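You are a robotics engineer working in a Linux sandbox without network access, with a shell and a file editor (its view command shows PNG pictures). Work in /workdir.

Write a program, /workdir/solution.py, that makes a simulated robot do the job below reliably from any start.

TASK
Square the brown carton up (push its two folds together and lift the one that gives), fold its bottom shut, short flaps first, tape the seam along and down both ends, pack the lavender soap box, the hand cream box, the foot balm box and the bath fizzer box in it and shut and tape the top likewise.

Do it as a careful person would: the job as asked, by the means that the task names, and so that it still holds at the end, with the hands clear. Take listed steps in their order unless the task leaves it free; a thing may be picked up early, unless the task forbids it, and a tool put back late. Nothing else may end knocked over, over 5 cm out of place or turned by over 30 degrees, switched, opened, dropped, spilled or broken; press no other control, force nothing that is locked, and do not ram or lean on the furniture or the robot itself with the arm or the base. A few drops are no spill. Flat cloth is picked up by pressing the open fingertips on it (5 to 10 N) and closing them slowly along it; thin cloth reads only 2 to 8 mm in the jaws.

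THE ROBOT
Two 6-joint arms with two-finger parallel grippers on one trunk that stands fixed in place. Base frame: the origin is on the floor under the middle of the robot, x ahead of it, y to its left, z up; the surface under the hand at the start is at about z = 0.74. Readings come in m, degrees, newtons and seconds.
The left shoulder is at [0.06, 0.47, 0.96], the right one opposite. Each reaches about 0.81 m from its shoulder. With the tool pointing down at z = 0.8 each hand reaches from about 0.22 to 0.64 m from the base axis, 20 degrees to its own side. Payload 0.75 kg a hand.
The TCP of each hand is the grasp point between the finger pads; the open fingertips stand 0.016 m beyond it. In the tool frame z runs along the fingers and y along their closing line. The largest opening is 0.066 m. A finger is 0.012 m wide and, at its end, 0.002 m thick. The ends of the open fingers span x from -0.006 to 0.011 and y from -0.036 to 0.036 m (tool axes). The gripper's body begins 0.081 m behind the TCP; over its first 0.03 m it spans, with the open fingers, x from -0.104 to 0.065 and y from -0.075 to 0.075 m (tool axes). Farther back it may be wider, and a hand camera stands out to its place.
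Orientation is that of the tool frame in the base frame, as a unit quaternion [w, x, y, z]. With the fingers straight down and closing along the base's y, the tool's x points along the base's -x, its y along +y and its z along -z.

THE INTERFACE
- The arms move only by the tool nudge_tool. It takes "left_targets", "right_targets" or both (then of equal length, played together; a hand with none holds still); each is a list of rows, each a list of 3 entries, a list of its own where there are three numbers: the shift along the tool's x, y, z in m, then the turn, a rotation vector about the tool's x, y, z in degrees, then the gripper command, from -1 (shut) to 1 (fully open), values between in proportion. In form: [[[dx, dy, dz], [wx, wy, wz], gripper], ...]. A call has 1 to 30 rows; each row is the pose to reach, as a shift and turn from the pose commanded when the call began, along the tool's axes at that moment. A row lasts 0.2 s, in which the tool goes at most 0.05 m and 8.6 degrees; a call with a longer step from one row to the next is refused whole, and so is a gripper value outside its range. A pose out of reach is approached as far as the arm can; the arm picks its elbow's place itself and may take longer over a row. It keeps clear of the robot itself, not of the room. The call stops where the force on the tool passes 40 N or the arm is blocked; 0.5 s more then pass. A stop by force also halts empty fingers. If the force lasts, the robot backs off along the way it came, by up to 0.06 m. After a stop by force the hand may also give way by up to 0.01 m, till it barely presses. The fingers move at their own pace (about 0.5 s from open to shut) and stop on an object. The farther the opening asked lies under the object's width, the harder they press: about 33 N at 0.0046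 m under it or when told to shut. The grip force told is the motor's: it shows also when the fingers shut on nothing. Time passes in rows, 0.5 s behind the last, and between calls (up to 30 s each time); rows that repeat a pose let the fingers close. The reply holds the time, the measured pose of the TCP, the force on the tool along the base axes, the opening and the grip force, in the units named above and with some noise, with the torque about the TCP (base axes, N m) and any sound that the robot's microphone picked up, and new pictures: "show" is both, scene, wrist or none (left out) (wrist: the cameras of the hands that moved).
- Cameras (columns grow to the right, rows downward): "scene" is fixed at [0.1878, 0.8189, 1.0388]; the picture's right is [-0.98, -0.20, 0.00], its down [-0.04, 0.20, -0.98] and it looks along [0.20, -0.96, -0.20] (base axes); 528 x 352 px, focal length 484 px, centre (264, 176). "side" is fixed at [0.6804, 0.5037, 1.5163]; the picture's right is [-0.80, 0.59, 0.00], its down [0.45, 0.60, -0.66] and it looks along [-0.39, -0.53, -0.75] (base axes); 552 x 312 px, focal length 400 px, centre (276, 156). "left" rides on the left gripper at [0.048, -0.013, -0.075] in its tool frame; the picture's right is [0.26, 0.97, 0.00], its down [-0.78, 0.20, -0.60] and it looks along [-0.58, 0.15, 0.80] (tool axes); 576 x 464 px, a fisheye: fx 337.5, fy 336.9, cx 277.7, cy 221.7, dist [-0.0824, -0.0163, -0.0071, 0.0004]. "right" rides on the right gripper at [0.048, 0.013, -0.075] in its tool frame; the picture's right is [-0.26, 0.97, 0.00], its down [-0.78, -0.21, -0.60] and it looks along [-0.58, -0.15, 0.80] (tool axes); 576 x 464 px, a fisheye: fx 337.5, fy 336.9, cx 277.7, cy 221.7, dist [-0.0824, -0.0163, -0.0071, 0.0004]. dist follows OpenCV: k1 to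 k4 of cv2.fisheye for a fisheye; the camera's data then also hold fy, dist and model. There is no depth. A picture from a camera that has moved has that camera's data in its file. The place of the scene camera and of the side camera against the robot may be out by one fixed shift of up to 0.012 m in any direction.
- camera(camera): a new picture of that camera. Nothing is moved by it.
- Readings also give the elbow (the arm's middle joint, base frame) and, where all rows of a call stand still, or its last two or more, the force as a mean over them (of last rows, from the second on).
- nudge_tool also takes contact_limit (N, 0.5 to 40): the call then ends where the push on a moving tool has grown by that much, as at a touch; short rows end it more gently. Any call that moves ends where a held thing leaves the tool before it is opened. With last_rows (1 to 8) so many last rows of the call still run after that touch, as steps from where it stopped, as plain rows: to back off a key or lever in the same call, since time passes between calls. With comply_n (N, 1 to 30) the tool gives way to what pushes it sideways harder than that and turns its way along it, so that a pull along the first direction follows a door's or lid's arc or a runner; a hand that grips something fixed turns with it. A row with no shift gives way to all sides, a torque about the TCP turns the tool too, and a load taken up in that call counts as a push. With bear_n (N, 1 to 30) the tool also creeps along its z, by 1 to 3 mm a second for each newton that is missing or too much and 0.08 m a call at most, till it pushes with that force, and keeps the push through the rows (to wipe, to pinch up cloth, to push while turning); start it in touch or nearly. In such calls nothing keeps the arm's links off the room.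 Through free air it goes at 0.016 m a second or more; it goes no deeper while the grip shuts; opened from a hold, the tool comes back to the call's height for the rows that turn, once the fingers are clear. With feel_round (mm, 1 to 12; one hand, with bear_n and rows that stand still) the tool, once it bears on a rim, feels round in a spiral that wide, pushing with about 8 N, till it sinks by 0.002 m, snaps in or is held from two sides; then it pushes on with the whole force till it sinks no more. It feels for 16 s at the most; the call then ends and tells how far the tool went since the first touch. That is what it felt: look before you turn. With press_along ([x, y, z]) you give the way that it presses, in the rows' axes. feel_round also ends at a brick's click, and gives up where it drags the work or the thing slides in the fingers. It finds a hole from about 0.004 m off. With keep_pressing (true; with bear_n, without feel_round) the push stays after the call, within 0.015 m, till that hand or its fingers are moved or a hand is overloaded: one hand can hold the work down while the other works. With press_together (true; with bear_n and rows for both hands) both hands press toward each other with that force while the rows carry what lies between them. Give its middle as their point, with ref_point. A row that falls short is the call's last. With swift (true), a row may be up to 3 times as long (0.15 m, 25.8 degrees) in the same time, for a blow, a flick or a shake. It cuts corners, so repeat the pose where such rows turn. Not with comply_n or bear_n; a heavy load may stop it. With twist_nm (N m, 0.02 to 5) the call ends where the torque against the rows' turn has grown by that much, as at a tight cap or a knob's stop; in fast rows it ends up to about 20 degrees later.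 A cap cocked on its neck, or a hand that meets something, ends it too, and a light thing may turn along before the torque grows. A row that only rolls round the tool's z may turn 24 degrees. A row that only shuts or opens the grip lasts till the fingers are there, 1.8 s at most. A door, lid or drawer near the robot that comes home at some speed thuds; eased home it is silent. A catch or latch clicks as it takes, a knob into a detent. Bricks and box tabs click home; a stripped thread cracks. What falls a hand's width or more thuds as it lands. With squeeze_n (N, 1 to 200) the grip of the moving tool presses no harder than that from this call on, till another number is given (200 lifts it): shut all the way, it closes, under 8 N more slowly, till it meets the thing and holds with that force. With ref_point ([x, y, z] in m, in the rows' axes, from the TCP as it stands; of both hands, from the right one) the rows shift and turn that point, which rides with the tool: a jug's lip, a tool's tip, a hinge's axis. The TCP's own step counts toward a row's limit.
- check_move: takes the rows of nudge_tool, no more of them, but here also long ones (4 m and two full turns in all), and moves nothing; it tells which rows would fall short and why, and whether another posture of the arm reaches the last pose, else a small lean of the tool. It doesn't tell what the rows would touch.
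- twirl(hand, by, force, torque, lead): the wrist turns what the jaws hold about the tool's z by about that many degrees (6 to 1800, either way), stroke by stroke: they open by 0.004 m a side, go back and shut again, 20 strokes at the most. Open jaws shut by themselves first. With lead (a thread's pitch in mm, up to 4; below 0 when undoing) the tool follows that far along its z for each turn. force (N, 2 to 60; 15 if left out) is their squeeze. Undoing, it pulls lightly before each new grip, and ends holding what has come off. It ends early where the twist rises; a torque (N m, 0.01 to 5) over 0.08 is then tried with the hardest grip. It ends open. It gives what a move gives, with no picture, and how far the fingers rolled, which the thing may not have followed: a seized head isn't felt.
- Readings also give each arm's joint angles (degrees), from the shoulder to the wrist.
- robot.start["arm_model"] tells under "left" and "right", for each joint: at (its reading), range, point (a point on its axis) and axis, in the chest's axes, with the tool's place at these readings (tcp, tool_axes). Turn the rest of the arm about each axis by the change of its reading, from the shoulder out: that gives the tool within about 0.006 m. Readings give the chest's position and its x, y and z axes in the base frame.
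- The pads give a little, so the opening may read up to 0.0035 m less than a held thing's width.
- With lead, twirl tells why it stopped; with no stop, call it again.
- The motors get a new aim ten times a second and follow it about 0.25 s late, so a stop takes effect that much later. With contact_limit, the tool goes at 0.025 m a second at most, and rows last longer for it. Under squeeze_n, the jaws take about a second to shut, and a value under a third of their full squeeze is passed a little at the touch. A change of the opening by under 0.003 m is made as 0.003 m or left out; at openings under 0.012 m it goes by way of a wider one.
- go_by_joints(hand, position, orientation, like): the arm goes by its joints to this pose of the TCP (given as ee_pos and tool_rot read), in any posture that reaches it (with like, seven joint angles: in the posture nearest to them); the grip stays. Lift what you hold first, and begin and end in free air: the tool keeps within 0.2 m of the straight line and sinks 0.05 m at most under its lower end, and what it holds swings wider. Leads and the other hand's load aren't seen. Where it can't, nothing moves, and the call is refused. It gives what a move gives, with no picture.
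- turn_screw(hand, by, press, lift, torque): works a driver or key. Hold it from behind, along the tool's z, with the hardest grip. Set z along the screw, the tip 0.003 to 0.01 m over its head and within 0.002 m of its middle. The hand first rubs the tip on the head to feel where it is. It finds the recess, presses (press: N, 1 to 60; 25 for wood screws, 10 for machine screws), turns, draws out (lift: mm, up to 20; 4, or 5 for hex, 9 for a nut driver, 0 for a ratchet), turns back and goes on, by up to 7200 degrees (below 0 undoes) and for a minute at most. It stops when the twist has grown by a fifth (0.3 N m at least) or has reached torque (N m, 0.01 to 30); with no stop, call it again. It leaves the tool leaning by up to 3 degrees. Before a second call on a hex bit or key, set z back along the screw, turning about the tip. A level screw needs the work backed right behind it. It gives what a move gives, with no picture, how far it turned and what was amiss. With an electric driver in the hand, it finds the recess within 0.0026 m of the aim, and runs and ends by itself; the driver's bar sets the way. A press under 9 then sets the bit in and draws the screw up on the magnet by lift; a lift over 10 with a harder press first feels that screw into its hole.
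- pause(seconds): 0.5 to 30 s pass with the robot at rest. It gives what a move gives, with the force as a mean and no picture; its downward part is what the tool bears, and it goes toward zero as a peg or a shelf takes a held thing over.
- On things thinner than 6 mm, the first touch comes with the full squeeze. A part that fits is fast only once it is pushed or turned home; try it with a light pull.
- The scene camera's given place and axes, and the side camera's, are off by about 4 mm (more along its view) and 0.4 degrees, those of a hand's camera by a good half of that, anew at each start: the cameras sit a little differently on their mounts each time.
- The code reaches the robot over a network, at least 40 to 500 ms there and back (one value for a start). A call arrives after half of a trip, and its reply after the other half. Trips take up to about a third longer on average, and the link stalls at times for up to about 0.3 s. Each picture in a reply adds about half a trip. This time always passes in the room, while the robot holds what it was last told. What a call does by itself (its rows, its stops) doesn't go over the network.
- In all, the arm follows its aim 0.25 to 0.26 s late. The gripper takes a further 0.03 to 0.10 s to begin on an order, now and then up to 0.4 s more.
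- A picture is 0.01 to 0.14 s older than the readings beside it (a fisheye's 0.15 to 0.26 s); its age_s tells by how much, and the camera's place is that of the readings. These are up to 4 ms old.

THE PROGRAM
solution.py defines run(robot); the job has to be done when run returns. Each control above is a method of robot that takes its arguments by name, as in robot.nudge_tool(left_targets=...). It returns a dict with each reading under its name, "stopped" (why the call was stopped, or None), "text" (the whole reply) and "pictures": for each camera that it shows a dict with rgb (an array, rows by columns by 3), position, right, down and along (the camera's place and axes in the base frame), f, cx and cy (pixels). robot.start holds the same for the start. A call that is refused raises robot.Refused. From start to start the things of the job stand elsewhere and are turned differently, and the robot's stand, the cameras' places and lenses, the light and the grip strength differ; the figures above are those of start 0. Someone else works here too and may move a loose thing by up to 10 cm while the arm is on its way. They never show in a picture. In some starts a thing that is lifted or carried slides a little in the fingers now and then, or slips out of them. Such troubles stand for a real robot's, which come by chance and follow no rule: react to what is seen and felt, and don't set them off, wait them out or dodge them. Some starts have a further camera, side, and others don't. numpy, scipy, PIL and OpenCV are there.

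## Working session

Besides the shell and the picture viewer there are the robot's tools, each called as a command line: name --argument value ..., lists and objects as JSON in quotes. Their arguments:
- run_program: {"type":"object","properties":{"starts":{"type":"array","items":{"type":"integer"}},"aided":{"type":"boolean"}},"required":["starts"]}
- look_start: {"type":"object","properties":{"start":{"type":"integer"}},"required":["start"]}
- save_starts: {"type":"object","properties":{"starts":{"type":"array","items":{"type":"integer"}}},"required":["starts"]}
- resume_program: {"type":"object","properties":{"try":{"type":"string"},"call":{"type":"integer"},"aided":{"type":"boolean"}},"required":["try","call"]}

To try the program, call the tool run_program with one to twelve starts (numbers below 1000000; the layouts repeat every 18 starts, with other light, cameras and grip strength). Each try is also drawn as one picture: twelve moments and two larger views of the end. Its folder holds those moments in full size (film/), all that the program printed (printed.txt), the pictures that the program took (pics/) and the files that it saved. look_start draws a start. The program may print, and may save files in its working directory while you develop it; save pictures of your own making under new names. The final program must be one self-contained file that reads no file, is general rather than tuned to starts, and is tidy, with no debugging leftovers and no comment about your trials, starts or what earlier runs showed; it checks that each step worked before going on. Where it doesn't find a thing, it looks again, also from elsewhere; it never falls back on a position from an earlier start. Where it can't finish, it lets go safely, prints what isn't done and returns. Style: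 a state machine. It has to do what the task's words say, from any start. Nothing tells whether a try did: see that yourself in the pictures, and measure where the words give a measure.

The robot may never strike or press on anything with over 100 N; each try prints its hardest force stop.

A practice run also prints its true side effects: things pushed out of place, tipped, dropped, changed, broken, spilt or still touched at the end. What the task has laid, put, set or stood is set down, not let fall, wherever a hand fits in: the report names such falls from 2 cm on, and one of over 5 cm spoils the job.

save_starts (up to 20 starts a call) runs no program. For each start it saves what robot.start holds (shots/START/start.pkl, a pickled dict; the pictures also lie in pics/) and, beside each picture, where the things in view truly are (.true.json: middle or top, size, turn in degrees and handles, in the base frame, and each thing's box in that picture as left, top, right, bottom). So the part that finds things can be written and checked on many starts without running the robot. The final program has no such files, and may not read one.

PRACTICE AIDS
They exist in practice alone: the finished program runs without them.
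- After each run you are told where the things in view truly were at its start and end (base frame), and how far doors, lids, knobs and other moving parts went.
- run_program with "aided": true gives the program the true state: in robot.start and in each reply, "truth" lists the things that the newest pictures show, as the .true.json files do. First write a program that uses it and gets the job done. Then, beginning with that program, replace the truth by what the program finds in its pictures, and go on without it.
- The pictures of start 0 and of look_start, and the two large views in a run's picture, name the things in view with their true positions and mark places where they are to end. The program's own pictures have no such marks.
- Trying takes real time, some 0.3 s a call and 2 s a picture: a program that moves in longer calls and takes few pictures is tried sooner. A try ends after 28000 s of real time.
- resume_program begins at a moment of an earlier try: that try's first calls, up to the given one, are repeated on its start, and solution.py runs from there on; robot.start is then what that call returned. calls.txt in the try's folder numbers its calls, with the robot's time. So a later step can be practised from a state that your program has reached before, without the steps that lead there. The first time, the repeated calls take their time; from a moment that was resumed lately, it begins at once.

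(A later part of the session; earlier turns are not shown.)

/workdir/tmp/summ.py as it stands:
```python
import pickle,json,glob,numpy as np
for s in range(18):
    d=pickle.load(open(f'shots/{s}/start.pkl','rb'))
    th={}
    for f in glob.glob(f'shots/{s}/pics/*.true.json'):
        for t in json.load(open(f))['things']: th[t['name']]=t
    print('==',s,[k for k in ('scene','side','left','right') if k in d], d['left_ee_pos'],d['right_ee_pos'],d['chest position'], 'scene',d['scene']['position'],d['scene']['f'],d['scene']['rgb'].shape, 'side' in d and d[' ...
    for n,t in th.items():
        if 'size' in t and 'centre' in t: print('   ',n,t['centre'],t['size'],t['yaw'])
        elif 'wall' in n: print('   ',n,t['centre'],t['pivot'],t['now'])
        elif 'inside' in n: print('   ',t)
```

```bash
cd /workdir; sed -i "s/k in d\]/k in d['pictures']]/; s/d\['scene'\]/d['pictures']['scene']/g; s/'side' in d and d\['side'\]/'side' in d['pictures'] and d['pictures']['side']/" tmp/summ.py; python3 tmp/summ.py
```

```text
== 0 ['scene', 'side', 'left', 'right'] [0.274, 0.0928, 1.0551] [0.3703, -0.1914, 0.9998] [-0.0, -0.0002, 0.9599] scene [0.1878 0.8189 1.0388] 483.6 (352, 528, 3) [0.6804 0.5037 1.5163]
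    brown carton [0.369, -0.094, 0.742] [0.2, 0.101, 0.004] -1.0
    lavender soap box [0.457, 0.183, 0.759] [0.082, 0.054, 0.03] 146.0
    {'name': 'brown carton inside', 'top': [0.368, -0.139, 0.813], 'size': [0.188, 0.128], 'yaw': -1.0}
    hand cream box [0.405, 0.116, 0.761] [0.115, 0.036, 0.034] 146.0
    foot balm box [0.345, 0.263, 0.758] [0.072, 0.044, 0.028] 146.0
    bath fizzer box [0.291, 0.197, 0.769] [0.052, 0.052, 0.05] 146.0
    brown carton left wall [0.338, -0.093, 0.748] [0.408, -0.095, 0.749] 2.0
    brown carton back wall [0.508, -0.096, 0.751] [0.608, -0.098, 0.749] 178.0
    grey gift tray [0.378, 0.187, 0.746] [0.29, 0.19, 0.012] 146.0
== 1 ['scene', 'side', 'left', 'right'] [0.3265, 0.2608, 1.0693] [0.3507, -0.0305, 0.9799] [-0.0003, -0.0001, 0.9599] scene [0.1073 0.8877 1.0498] 483.6 (352, 528, 3) [ 0.1895 -0.6371  1.3997]
    brown carton [0.446, -0.038, 0.742] [0.2, 0.101, 0.004] -105.0
    lavender soap box [0.355, 0.338, 0.759] [0.082, 0.054, 0.03] -62.0
    {'name': 'brown carton inside', 'top': [0.403, -0.027, 0.813], 'size': [0.188, 0.128], 'yaw': -105.0}
    hand cream box [0.432, 0.373, 0.761] [0.115, 0.036, 0.034] -62.0
    foot balm box [0.416, 0.214, 0.758] [0.072, 0.044, 0.028] -62.0
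    bath fizzer box [0.494, 0.247, 0.769] [0.052, 0.052, 0.05] -62.0
    brown carton left wall [0.454, -0.009, 0.748] [0.436, -0.077, 0.749] 2.0
    brown carton back wall [0.41, -0.174, 0.751] [0.385, -0.27, 0.749] 178.0
    brown carton right wall [0.402, -0.203, 0.744] [0.42, -0.135, 0.743] 2.0
== 2 ['scene', 'side', 'left', 'right'] [0.3435, 0.0787, 0.9793] [0.4373, -0.387, 1.0366] [0.0001, -0.0, 0.9601] scene [ 0.2052 -0.9762  1.1703] 452.4 (352, 528, 3) [-0.1166  0.2747  1.6463]
    brown carton [0.293, -0.215, 0.742] [0.2, 0.101, 0.004] -79.0
    lavender soap box [0.372, 0.223, 0.759] [0.082, 0.054, 0.03] -113.0
    {'name': 'brown carton inside', 'top': [0.249, -0.224, 0.813], 'size': [0.188, 0.128], 'yaw': -79.0}
    hand cream box [0.448, 0.184, 0.761] [0.115, 0.036, 0.034] -113.0
    foot balm box [0.314, 0.097, 0.758] [0.072, 0.044, 0.028] -113.0
    bath fizzer box [0.389, 0.057, 0.769] [0.052, 0.052, 0.05] -113.0
    grey gift tray [0.382, 0.145, 0.746] [0.29, 0.19, 0.012] -113.0
    brown carton back wall [0.32, -0.353, 0.751] [0.339, -0.451, 0.749] 178.0
    brown carton right wall [0.326, -0.382, 0.744] [0.312, -0.313, 0.743] 2.0
    carton leaflet [0.677, -0.307, 0.873] [0.42, 0.193, 0.265] -89.0
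    tape gun [0.38, -0.595, 0.769] [0.307, 0.125, 0.058] 16.0
== 3 ['scene', 'side', 'left', 'right'] [0.2698, 0.1043, 1.0603] [0.3287, -0.1278, 0.9967] [0.0, -0.0, 0.96] scene [-0.5075  0.6499  1.3323] 483.6 (352, 528, 3) [ 0.1394 -0.4547  1.6119]
    lavender soap box [0.347, 0.253, 0.759] [0.082, 0.054, 0.03] -85.0
    {'name': 'brown carton inside', 'top': [0.427, -0.112, 0.813], 'size': [0.188, 0.128], 'yaw': -103.0}
    hand cream box [0.432, 0.255, 0.761] [0.115, 0.036, 0.034] -85.0
    foot balm box [0.355, 0.115, 0.758] [0.072, 0.044, 0.028] -85.0
    bath fizzer box [0.44, 0.115, 0.769] [0.052, 0.052, 0.05] -85.0
    brown carton left wall [0.477, -0.092, 0.748] [0.461, -0.16, 0.749] 2.0
    brown carton back wall [0.439, -0.258, 0.751] [0.417, -0.356, 0.749] 178.0
    grey gift tray [0.393, 0.189, 0.746] [0.29, 0.19, 0.012] -85.0
== 4 ['scene', 'side', 'left', 'right'] [0.3803, 0.2454, 1.0052] [0.3384, -0.099, 1.0376] [-0.0001, 0.0001, 0.9599] scene [0.539  0.0529 1.7443] 362.0 (352, 528, 3) [-0.1366  0.4582  1.321 ]
    brown carton [0.417, -0.106, 0.742] [0.2, 0.101, 0.004] -78.0
    lavender soap box [0.43, 0.198, 0.759] [0.082, 0.054, 0.03] 6.0
    {'name': 'brown carton inside', 'top': [0.373, -0.116, 0.813], 'size': [0.188, 0.128], 'yaw': -78.0}
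    hand cream box [0.427, 0.283, 0.761] [0.115, 0.036, 0.034] 6.0
    foot balm box [0.567, 0.207, 0.758] [0.072, 0.044, 0.028] 6.0
    bath fizzer box [0.566, 0.293, 0.769] [0.052, 0.052, 0.05] 6.0
    grey gift tray [0.493, 0.245, 0.746] [0.29, 0.19, 0.012] 6.0
    brown carton left wall [0.41, -0.077, 0.748] [0.425, -0.145, 0.749] 2.0
    brown carton back wall [0.447, -0.243, 0.751] [0.468, -0.341, 0.749] 178.0
== 5 ['scene', 'side', 'left', 'right'] [0.3504, 0.0373, 1.0287] [0.3542, -0.2718, 0.992] [0.0, 0.0, 0.9598] scene [0.2742 0.6537 1.1115] 483.6 (352, 528, 3) [ 0.1529 -0.8385  1.3321]
    brown carton [0.452, -0.243, 0.742] [0.2, 0.101, 0.004] -113.0
    lavender soap box [0.405, 0.017, 0.759] [0.082, 0.054, 0.03] 37.0
    {'name': 'brown carton inside', 'top': [0.411, -0.225, 0.813], 'size': [0.188, 0.128], 'yaw': -113.0}
    hand cream box [0.359, 0.089, 0.761] [0.115, 0.036, 0.034] 37.0
    foot balm box [0.518, 0.096, 0.758] [0.072, 0.044, 0.028] 37.0
    bath fizzer box [0.474, 0.169, 0.769] [0.052, 0.052, 0.05] 37.0
    brown carton back wall [0.398, -0.371, 0.751] [0.359, -0.463, 0.749] 178.0
    brown carton left wall [0.464, -0.215, 0.748] [0.437, -0.279, 0.749] 2.0
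    brown carton right wall [0.386, -0.399, 0.744] [0.413, -0.335, 0.743] 2.0
    grey gift tray [0.435, 0.09, 0.746] [0.29, 0.19, 0.012] 37.0
== 6 ['scene', 'side', 'left', 'right'] [0.3586, 0.2151, 1.0599] [0.2716, -0.0964, 1.0728] [-0.0, -0.0002, 0.96] scene [ 0.2456 -0.8943  1.044 ] 468.4 (352, 528, 3) [-0.1746  0.4732  1.418 ]
    brown carton [0.36, -0.14, 0.742] [0.2, 0.101, 0.004] -118.0
    lavender soap box [0.466, 0.273, 0.759] [0.082, 0.054, 0.03] 172.0
    {'name': 'brown carton inside', 'top': [0.321, -0.119, 0.813], 'size': [0.188, 0.128], 'yaw': -118.0}
    hand cream box [0.449, 0.189, 0.761] [0.115, 0.036, 0.034] 172.0
    foot balm box [0.33, 0.296, 0.758] [0.072, 0.044, 0.028] 172.0
    bath fizzer box [0.311, 0.213, 0.769] [0.052, 0.052, 0.05] 172.0
    grey gift tray [0.393, 0.242, 0.746] [0.29, 0.19, 0.012] 172.0
    brown carton left wall [0.374, -0.114, 0.748] [0.341, -0.176, 0.749] 2.0
    brown carton back wall [0.293, -0.263, 0.751] [0.245, -0.351, 0.749] 178.0
    brown carton right wall [0.279, -0.29, 0.744] [0.312, -0.228, 0.743] 2.0
== 7 ['scene', 'side', 'left', 'right'] [0.329, 0.1276, 1.0376] [0.3381, -0.099, 1.0301] [-0.0001, 0.0001, 0.96] scene [0.0755 1.115  1.3261] 483.6 (352, 528, 3) [ 0.8143 -0.6078  1.426 ]
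    brown carton [0.406, -0.129, 0.742] [0.2, 0.101, 0.004] -107.0
    lavender soap box [0.333, 0.227, 0.759] [0.082, 0.054, 0.03] -19.0
    {'name': 'brown carton inside', 'top': [0.363, -0.116, 0.813], 'size': [0.188, 0.128], 'yaw': -107.0}
    hand cream box [0.366, 0.306, 0.761] [0.115, 0.036, 0.034] -19.0
    foot balm box [0.462, 0.178, 0.758] [0.072, 0.044, 0.028] -19.0
    bath fizzer box [0.497, 0.256, 0.769] [0.052, 0.052, 0.05] -19.0
    brown carton left wall [0.415, -0.1, 0.748] [0.394, -0.167, 0.749] 2.0
    grey gift tray [0.41, 0.243, 0.746] [0.29, 0.19, 0.012] -19.0
    brown carton back wall [0.364, -0.263, 0.751] [0.335, -0.358, 0.749] 178.0
    carton leaflet [0.727, -0.153, 0.873] [0.42, 0.193, 0.265] -99.0
== 8 ['scene', 'side', 'left', 'right'] [0.2808, 0.0681, 1.0652] [0.3574, -0.2153, 0.9868] [0.0, -0.0001, 0.9599] scene [-0.0542 -1.1289  1.2678] 483.6 (352, 528, 3) [ 0.3975 -0.637   1.5805]
    lavender soap box [0.605, 0.171, 0.759] [0.082, 0.054, 0.03] 156.0
    {'name': 'brown carton inside', 'top': [0.463, -0.235, 0.813], 'size': [0.188, 0.128], 'yaw': -73.0}
    hand cream box [0.565, 0.095, 0.761] [0.115, 0.036, 0.034] 156.0
    foot balm box [0.48, 0.231, 0.758] [0.072, 0.044, 0.028] 156.0
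    bath fizzer box [0.439, 0.156, 0.769] [0.052, 0.052, 0.05] 156.0
    brown carton left wall [0.497, -0.194, 0.748] [0.518, -0.261, 0.749] 2.0
    brown carton back wall [0.547, -0.356, 0.751] [0.576, -0.452, 0.749] 178.0
    brown carton right wall [0.556, -0.385, 0.744] [0.535, -0.318, 0.743] 2.0
    grey gift tray [0.526, 0.161, 0.746] [0.29, 0.19, 0.012] 156.0
== 9 ['scene', 'side', 'left', 'right'] [0.3515, 0.0218, 0.9958] [0.3538, -0.3417, 0.985] [-0.0001, 0.0001, 0.9598] scene [ 0.0938 -0.2856  1.704 ] 368.1 (352, 528, 3) [0.4076 0.592  1.3703]
    brown carton [0.348, -0.218, 0.742] [0.2, 0.101, 0.004] -80.0
    lavender soap box [0.432, 0.017, 0.759] [0.082, 0.054, 0.03] 102.0
    {'name': 'brown carton inside', 'top': [0.304, -0.225, 0.813], 'size': [0.188, 0.128], 'yaw': -80.0}
    hand cream box [0.348, 0.005, 0.761] [0.115, 0.036, 0.034] 102.0
    foot balm box [0.408, 0.153, 0.758] [0.072, 0.044, 0.028] 102.0
    bath fizzer box [0.323, 0.142, 0.769] [0.052, 0.052, 0.05] 102.0
    brown carton back wall [0.371, -0.356, 0.751] [0.388, -0.454, 0.749] 178.0
    grey gift tray [0.379, 0.075, 0.746] [0.29, 0.19, 0.012] 102.0
    brown carton left wall [0.343, -0.188, 0.748] [0.355, -0.257, 0.749] 2.0
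    tape gun [0.451, -0.531, 0.769] [0.307, 0.125, 0.058] 6.0
== 10 ['scene', 'side', 'left', 'right'] [0.3926, 0.1399, 0.9727] [0.3612, -0.2089, 1.0175] [0.0001, 0.0001, 0.96] scene [ 0.0856 -0.0576  1.682 ] 398.3 (352, 528, 3) [ 0.0159 -0.7134  1.3212]
    brown carton [0.361, -0.142, 0.742] [0.2, 0.101, 0.004] -75.0
    lavender soap box [0.398, 0.065, 0.759] [0.082, 0.054, 0.03] 14.0
    {'name': 'brown carton inside', 'top': [0.318, -0.154, 0.813], 'size': [0.188, 0.128], 'yaw': -75.0}
    hand cream box [0.382, 0.149, 0.761] [0.115, 0.036, 0.034] 14.0
    foot balm box [0.533, 0.095, 0.758] [0.072, 0.044, 0.028] 14.0
    bath fizzer box [0.519, 0.179, 0.769] [0.052, 0.052, 0.05] 14.0
    grey gift tray [0.454, 0.121, 0.746] [0.29, 0.19, 0.012] 14.0
    brown carton back wall [0.398, -0.277, 0.751] [0.425, -0.374, 0.749] 178.0
    brown carton left wall [0.353, -0.113, 0.748] [0.372, -0.181, 0.749] 2.0
== 11 ['scene', 'side', 'left', 'right'] [0.37, 0.1939, 1.0204] [0.3372, -0.1011, 0.9885] [-0.0001, 0.0, 0.9601] scene [ 0.3763 -0.887   1.1491] 483.6 (352, 528, 3) [ 0.0683 -1.1057  2.1203]
    lavender soap box [0.397, 0.185, 0.759] [0.082, 0.054, 0.03] 29.0
    {'name': 'brown carton inside', 'top': [0.465, -0.063, 0.813], 'size': [0.188, 0.128], 'yaw': -143.0}
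    hand cream box [0.361, 0.263, 0.761] [0.115, 0.036, 0.034] 29.0
    foot balm box [0.52, 0.247, 0.758] [0.072, 0.044, 0.028] 29.0
    bath fizzer box [0.486, 0.326, 0.769] [0.052, 0.052, 0.05] 29.0
    brown carton back wall [0.38, -0.182, 0.751] [0.3, -0.242, 0.749] 178.0
    brown carton right wall [0.356, -0.2, 0.744] [0.412, -0.158, 0.743] 2.0
    grey gift tray [0.437, 0.253, 0.746] [0.29, 0.19, 0.012] 29.0
    brown carton left wall [0.516, -0.08, 0.748] [0.46, -0.122, 0.749] 2.0
== 12 ['scene', 'side', 'left', 'right'] [0.3249, 0.1376, 0.9931] [0.3211, -0.1468, 1.056] [0.0001, -0.0001, 0.9599] scene [-0.2964 -0.5216  1.2677] 408.7 (352, 528, 3) [0.2158 1.0152 1.5238]
    brown carton [0.438, -0.116, 0.742] [0.2, 0.101, 0.004] -71.0
    lavender soap box [0.349, 0.136, 0.759] [0.082, 0.054, 0.03] 19.0
    {'name': 'brown carton inside', 'top': [0.396, -0.13, 0.813], 'size': [0.188, 0.128], 'yaw': -71.0}
    hand cream box [0.327, 0.218, 0.761] [0.115, 0.036, 0.034] 19.0
    foot balm box [0.481, 0.176, 0.758] [0.072, 0.044, 0.028] 19.0
    bath fizzer box [0.461, 0.259, 0.769] [0.052, 0.052, 0.05] 19.0
    grey gift tray [0.4, 0.196, 0.746] [0.29, 0.19, 0.012] 19.0
    brown carton left wall [0.429, -0.087, 0.748] [0.451, -0.153, 0.749] 2.0
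    brown carton back wall [0.484, -0.248, 0.751] [0.516, -0.343, 0.749] 178.0
== 13 ['scene', 'side', 'left', 'right'] [0.332, 0.1199, 1.0418] [0.3055, -0.1768, 1.0727] [0.0, 0.0, 0.9601] scene [ 0.5239 -0.2325  1.7195] 314.7 (352, 528, 3) [-0.0326  0.3211  1.5477]
    brown carton [0.417, -0.182, 0.742] [0.2, 0.101, 0.004] -105.0
    lavender soap box [0.458, 0.134, 0.759] [0.082, 0.054, 0.03] 140.0
    {'name': 'brown carton inside', 'top': [0.374, -0.17, 0.813], 'size': [0.188, 0.128], 'yaw': -105.0}
    hand cream box [0.399, 0.072, 0.761] [0.115, 0.036, 0.034] 140.0
    foot balm box [0.355, 0.226, 0.758] [0.072, 0.044, 0.028] 140.0
    bath fizzer box [0.294, 0.166, 0.769] [0.052, 0.052, 0.05] 140.0
    grey gift tray [0.38, 0.146, 0.746] [0.29, 0.19, 0.012] 140.0
    brown carton left wall [0.425, -0.153, 0.748] [0.406, -0.221, 0.749] 2.0
    brown carton back wall [0.38, -0.317, 0.751] [0.354, -0.414, 0.749] 178.0
    carton leaflet [0.665, -0.189, 0.873] [0.42, 0.193, 0.265] -90.0
== 14 ['scene', 'side', 'left', 'right'] [0.3947, 0.1343, 0.9658] [0.3491, -0.2291, 1.077] [0.0001, 0.0002, 0.96] scene [ 0.0787 -0.183   1.7571] 437.7 (352, 528, 3) [ 0.057  -0.8024  1.374 ]
    brown carton [0.365, -0.209, 0.742] [0.2, 0.101, 0.004] -107.0
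    lavender soap box [0.522, 0.079, 0.759] [0.082, 0.054, 0.03] 95.0
    {'name': 'brown carton inside', 'top': [0.323, -0.196, 0.813], 'size': [0.188, 0.128], 'yaw': -107.0}
    hand cream box [0.437, 0.078, 0.761] [0.115, 0.036, 0.034] 95.0
    foot balm box [0.516, 0.217, 0.758] [0.072, 0.044, 0.028] 95.0
    bath fizzer box [0.431, 0.218, 0.769] [0.052, 0.052, 0.05] 95.0
    grey gift tray [0.477, 0.144, 0.746] [0.29, 0.19, 0.012] 95.0
    brown carton left wall [0.374, -0.18, 0.748] [0.354, -0.247, 0.749] 2.0
    brown carton back wall [0.325, -0.343, 0.751] [0.297, -0.439, 0.749] 178.0
== 15 ['scene', 'side', 'left', 'right'] [0.3462, 0.2333, 1.0351] [0.278, -0.0756, 1.0651] [-0.0001, -0.0, 0.9601] scene [ 0.0234 -1.117   1.1607] 483.6 (352, 528, 3) [-0.1303  0.5635  1.8999]
    brown carton [0.405, -0.103, 0.742] [0.2, 0.101, 0.004] -85.0
    lavender soap box [0.518, 0.241, 0.759] [0.082, 0.054, 0.03] 88.0
    {'name': 'brown carton inside', 'top': [0.361, -0.107, 0.813], 'size': [0.188, 0.128], 'yaw': -85.0}
    hand cream box [0.433, 0.25, 0.761] [0.115, 0.036, 0.034] 88.0
    foot balm box [0.528, 0.378, 0.758] [0.072, 0.044, 0.028] 88.0
    bath fizzer box [0.444, 0.39, 0.769] [0.052, 0.052, 0.05] 88.0
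    grey gift tray [0.481, 0.31, 0.746] [0.29, 0.19, 0.012] 88.0
    brown carton left wall [0.403, -0.073, 0.748] [0.409, -0.143, 0.749] 2.0
    brown carton back wall [0.418, -0.243, 0.751] [0.427, -0.342, 0.749] 178.0
    brown carton right wall [0.421, -0.273, 0.744] [0.414, -0.203, 0.743] 2.0
== 16 ['scene', 'side', 'left', 'right'] [0.3284, 0.1289, 1.0459] [0.3123, -0.165, 1.0424] [-0.0002, -0.0001, 0.9601] scene [-0.2376 -1.4656  1.5489] 483.6 (352, 528, 3) [ 0.1672 -0.8297  1.3473]
    brown carton [0.377, -0.169, 0.742] [0.2, 0.101, 0.004] -87.0
    lavender soap box [0.367, 0.251, 0.759] [0.082, 0.054, 0.03] -112.0
    {'name': 'brown carton inside', 'top': [0.333, -0.171, 0.813], 'size': [0.188, 0.128], 'yaw': -87.0}
    hand cream box [0.443, 0.213, 0.761] [0.115, 0.036, 0.034] -112.0
    foot balm box [0.31, 0.125, 0.758] [0.072, 0.044, 0.028] -112.0
    bath fizzer box [0.385, 0.086, 0.769] [0.052, 0.052, 0.05] -112.0
    brown carton left wall [0.376, -0.139, 0.748] [0.379, -0.209, 0.749] 2.0
    grey gift tray [0.378, 0.173, 0.746] [0.29, 0.19, 0.012] -112.0
    brown carton back wall [0.384, -0.309, 0.751] [0.389, -0.409, 0.749] 178.0
    brown carton right wall [0.386, -0.339, 0.744] [0.382, -0.269, 0.743] 2.0
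== 17 ['scene', 'side', 'left', 'right'] [0.3334, 0.1158, 0.9996] [0.3533, -0.2224, 1.0593] [-0.0, -0.0, 0.96] scene [ 0.1048 -0.0931  1.722 ] 483.6 (352, 528, 3) [ 0.0399 -0.7553  1.3686]
    brown carton [0.427, -0.169, 0.742] [0.2, 0.101, 0.004] -118.0
    lavender soap box [0.462, 0.116, 0.759] [0.082, 0.054, 0.03] 159.0
    {'name': 'brown carton inside', 'top': [0.388, -0.148, 0.813], 'size': [0.188, 0.128], 'yaw': -118.0}
    hand cream box [0.426, 0.039, 0.761] [0.115, 0.036, 0.034] 159.0
    foot balm box [0.336, 0.171, 0.758] [0.072, 0.044, 0.028] 159.0
    bath fizzer box [0.297, 0.095, 0.769] [0.052, 0.052, 0.05] 159.0
    grey gift tray [0.384, 0.104, 0.746] [0.29, 0.19, 0.012] 159.0
    brown carton back wall [0.361, -0.292, 0.751] [0.313, -0.38, 0.749] 178.0
    brown carton right wall [0.346, -0.318, 0.744] [0.38, -0.257, 0.743] 2.0
    brown carton left wall [0.442, -0.142, 0.748] [0.408, -0.204, 0.749] 2.0
```

View /workdir/tmp/m_scene0.png

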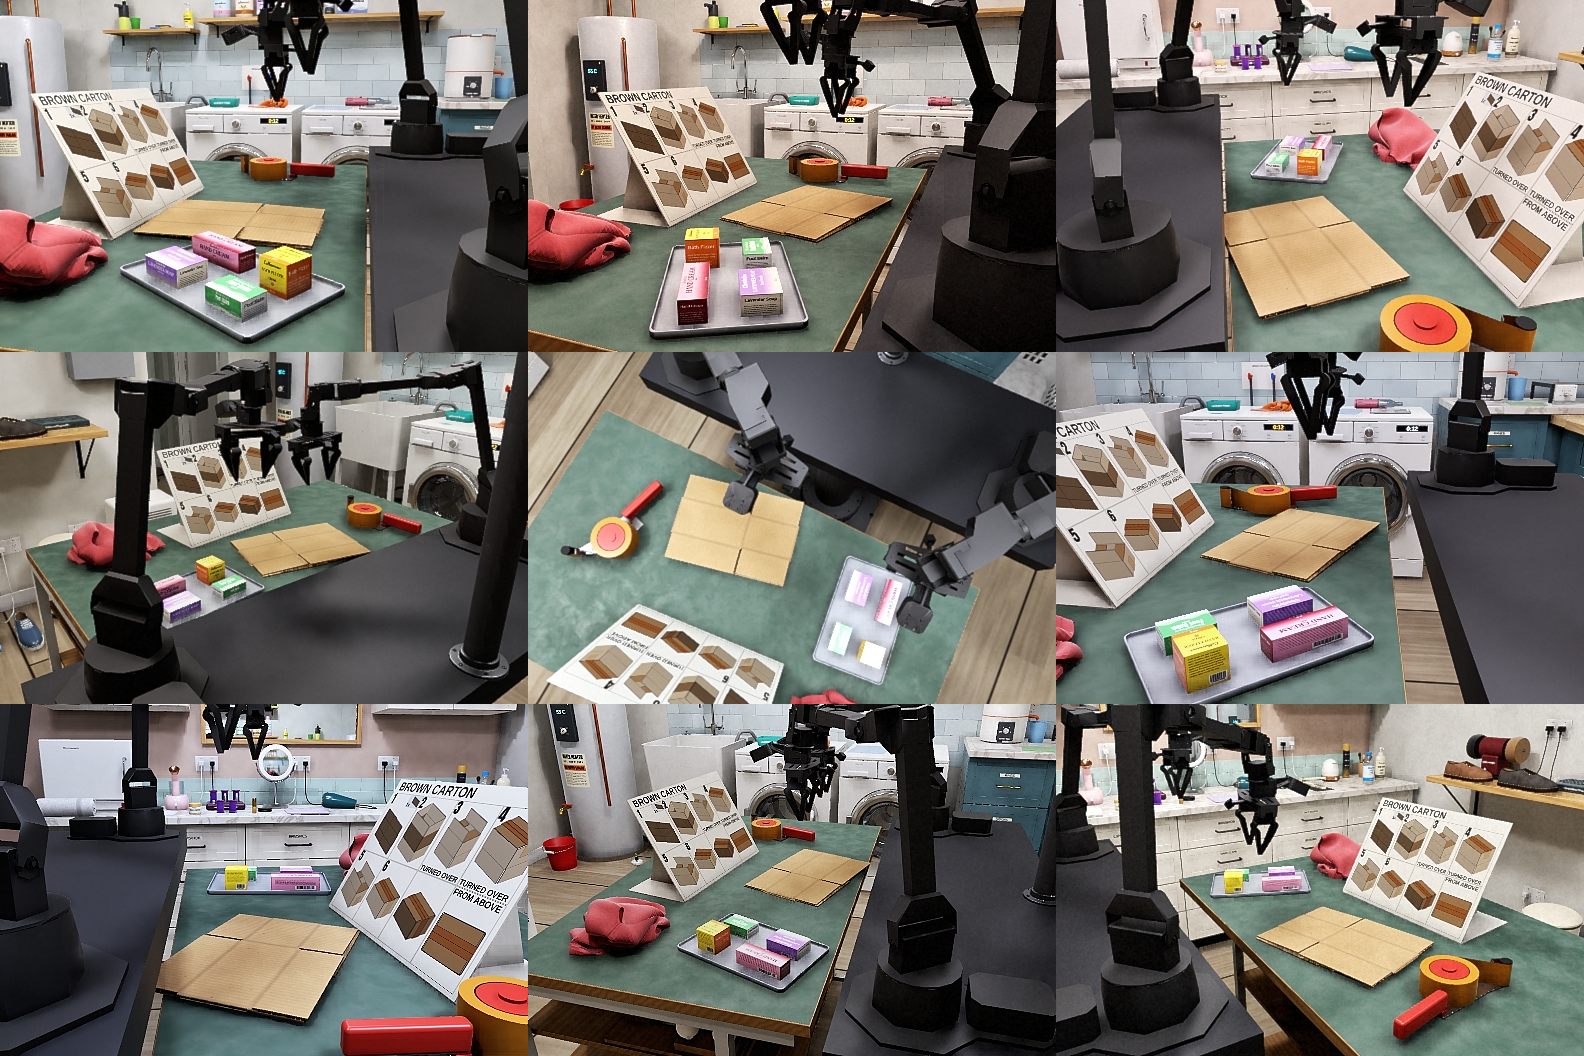

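View /workdir/tmp/m_side0.png

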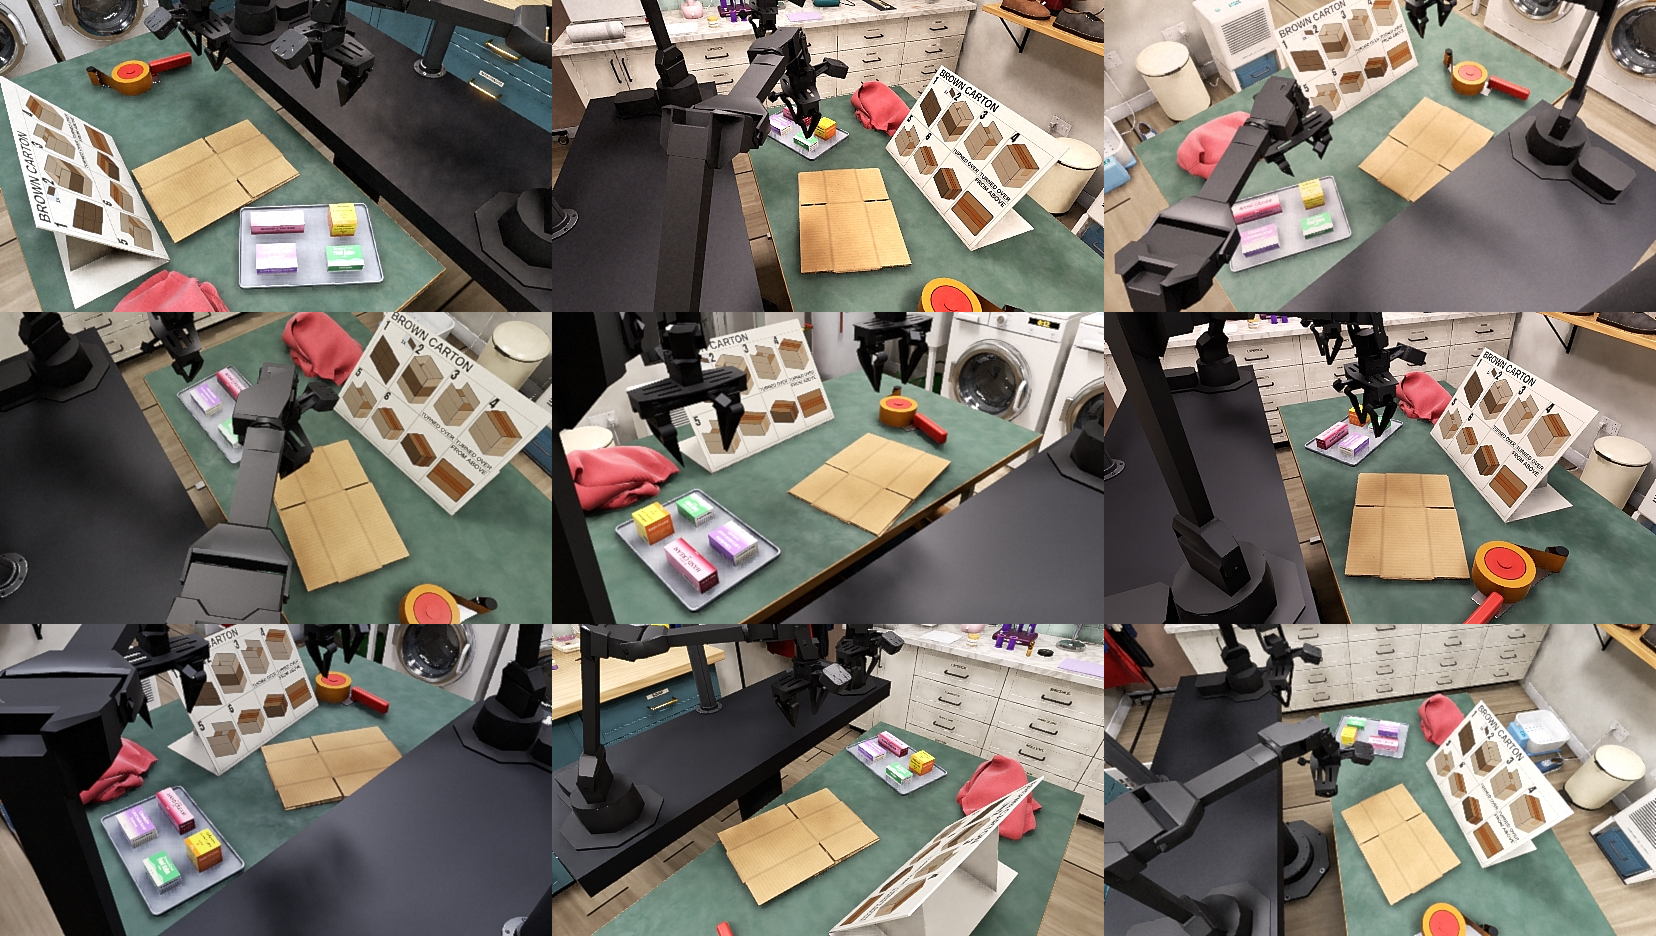

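View /workdir/tmp/m_scene1.png

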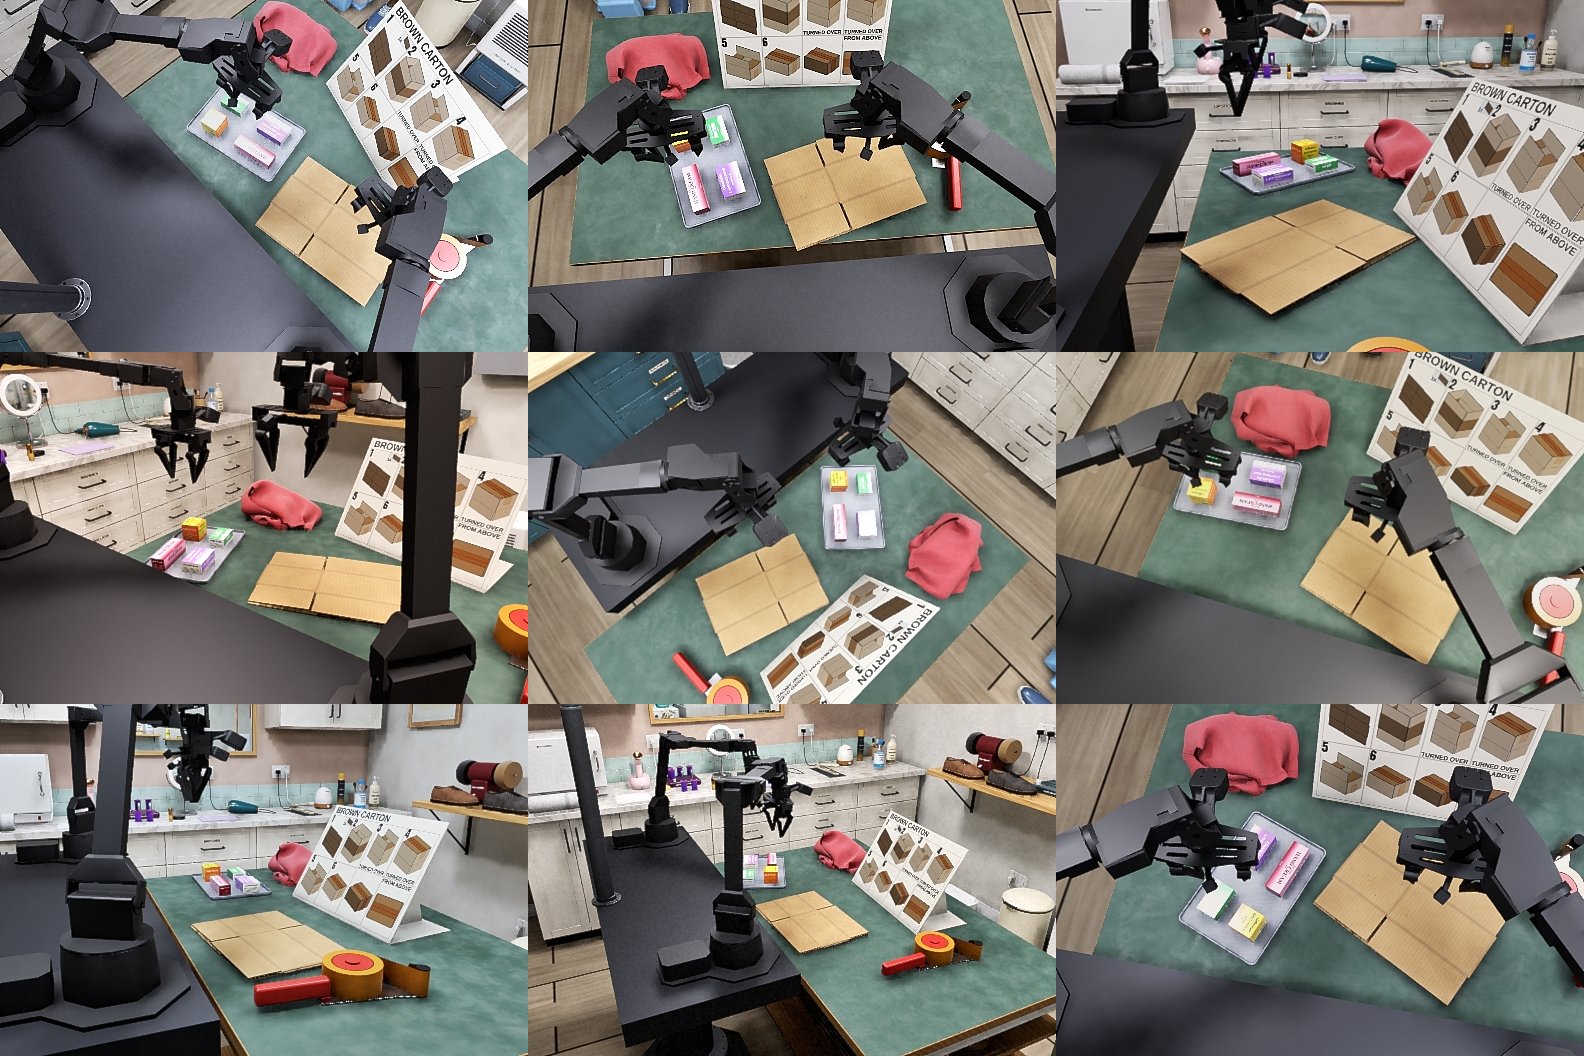

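View /workdir/tmp/m_right0.png

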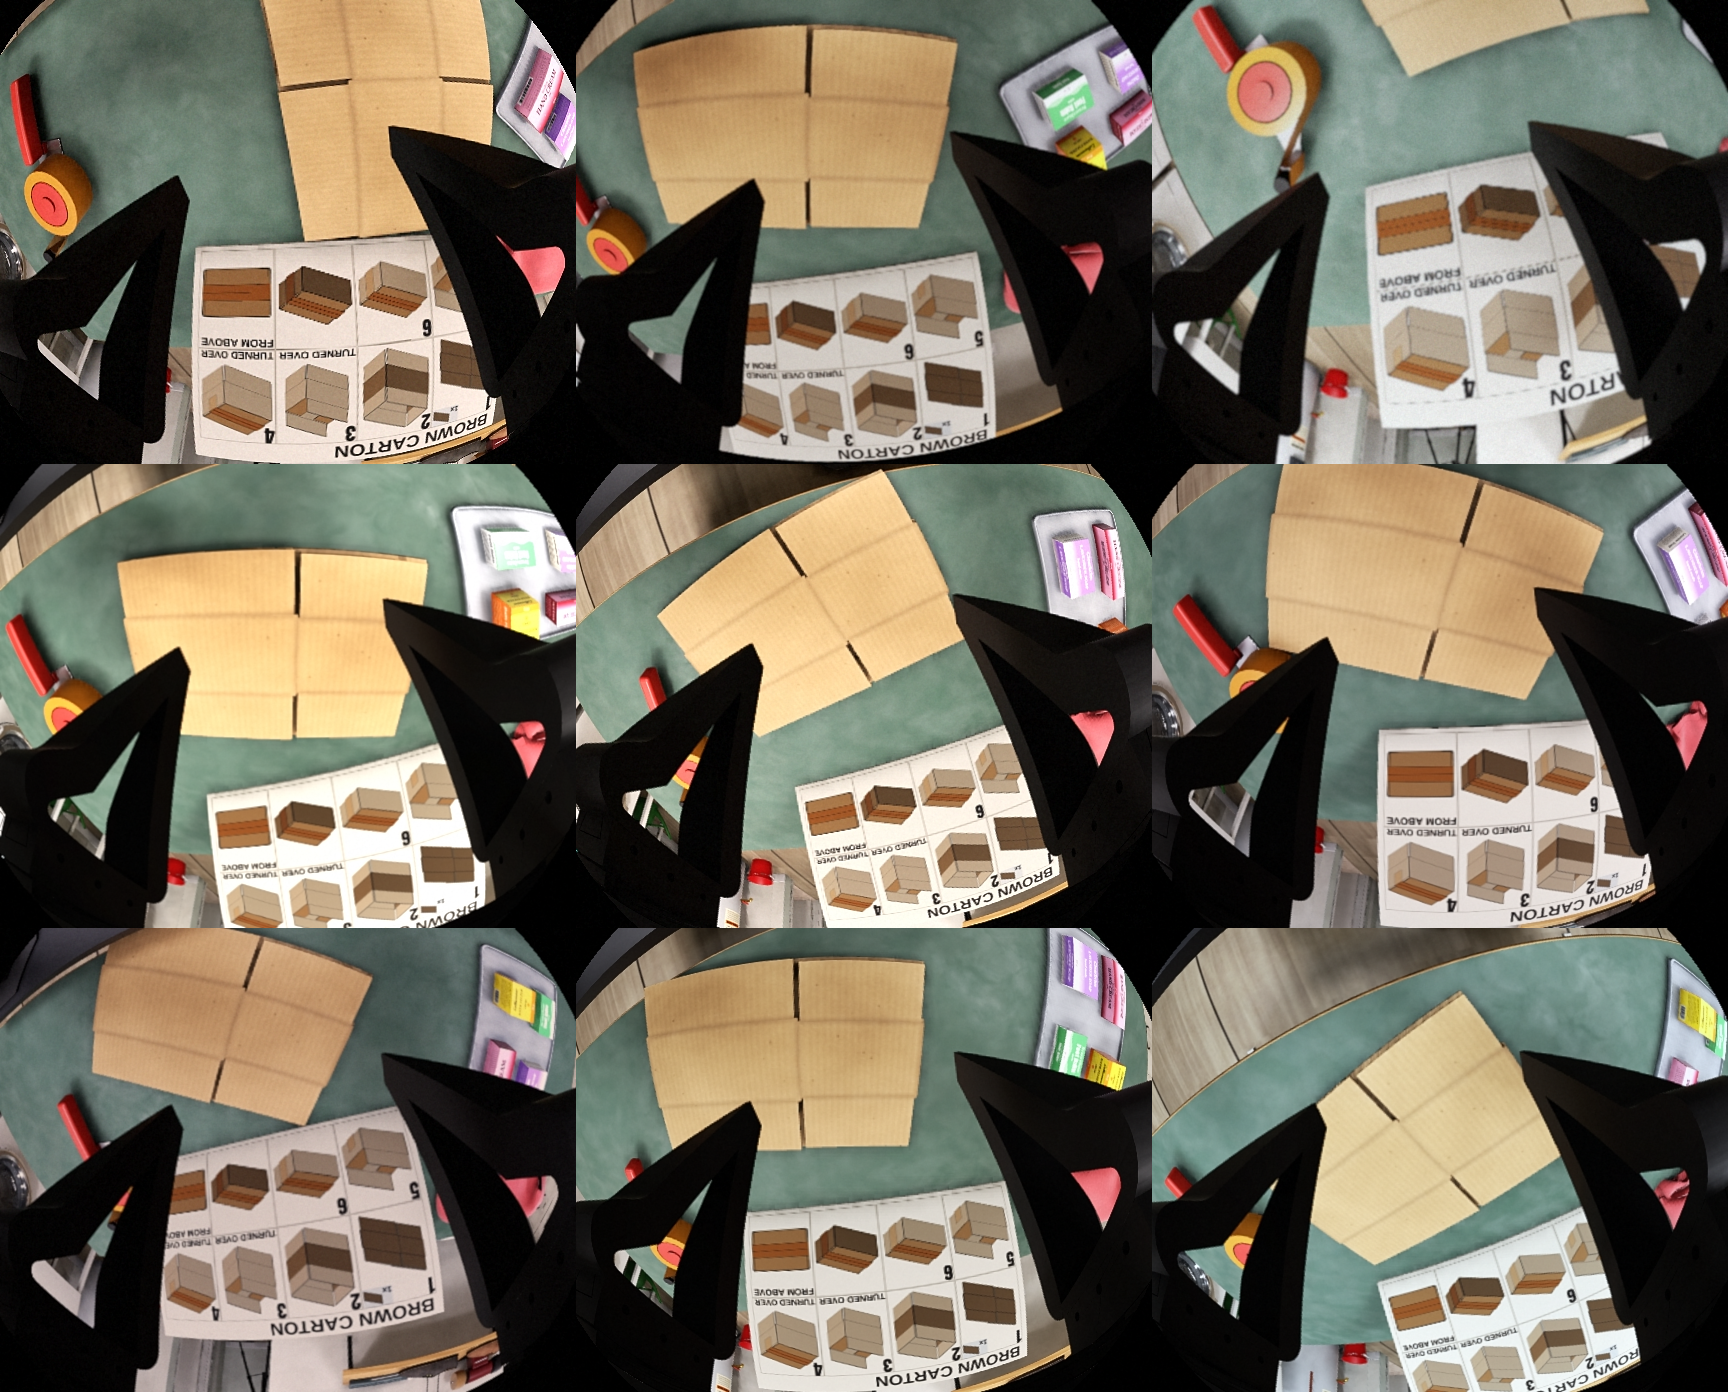

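```bash
cd /workdir; cat > solution.py <<'E'
import numpy as np, os, sys, json
from scipy.spatial.transform import Rotation as Rot
def Rq(q): return Rot.from_quat([q[1],q[2],q[3],q[0]]).as_matrix()
DOWN=np.diag([-1.,1,-1])
def Rz(a): return Rot.from_euler('z',a,degrees=True).as_matrix()
def Ry(a): return Rot.from_euler('y',a,degrees=True).as_matrix()
def Rx(a): return Rot.from_euler('x',a,degrees=True).as_matrix()
def run(robot):
    print(os.getcwd(), os.listdir('.'), os.path.exists('/workdir/tmp/summ.py'), sys.version)
    s=robot.start
    print(s.keys())
    cmd={h:[np.array(s[h+'_ee_pos']),Rq(s[h+'_tool_rot'])] for h in ('left','right')}
    def go(h,p,R,g=1,**kw):
        p0,R0=cmd[h]; p=np.array(p,float)
        d=R0.T@(p-p0); w=Rot.from_matrix(R0.T@R).as_rotvec(degrees=True)
        n=int(max(1,np.ceil(np.linalg.norm(d)/0.04),np.ceil(np.linalg.norm(w)/8)))
        rows=[[list(d*(i+1)/n),list(w*(i+1)/n),g] for i in range(n)]
        rows+= [rows[-1]]*2
        r=robot.nudge_tool(**{h+'_targets':rows},**kw)
        cmd[h]=[p,R]
        print('GO',h,p); print(r['text'])
        return r
    T={t['name']:t for t in s['truth']} if isinstance(s['truth'],list) else None
    print(s['truth'])
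    g=np.array(T['tape gun']['centre'])
    r=go('right',[g[0]-0.03,g[1],0.95],DOWN,show='both')
    print(r.keys()); 
    for t in r['truth']:
        if 'carton' not in t['name']: print(t)
    r=go('right',[g[0]+0.06,g[1],0.86],DOWN,show='wrist')
    r=go('right',[g[0]+0.08,g[1]+0.10,0.80],Rz(-90)@Ry(-20)@DOWN,show='wrist')
    r=go('right',[g[0]+0.0,g[1]+0.12,0.80],Rz(-90)@Ry(-20)@DOWN,show='wrist')
    r=go('right',[g[0]+0.0,g[1]+0.12,0.95],DOWN)
    r=go('right',[0.55,-0.33,0.93],Ry(-30)@DOWN,show='wrist')
    r=go('right',[0.55,-0.2,0.96],Ry(-30)@DOWN,show='wrist')
    r=robot.camera(camera='right'); print(r['text']); print(r.keys())
    r=robot.check_move(right_targets=[[[0,0,0.5],[0,0,0],1]]); print(r)
    r=robot.pause(seconds=1); print(r['text'])
E
```

```text
(no output)
```

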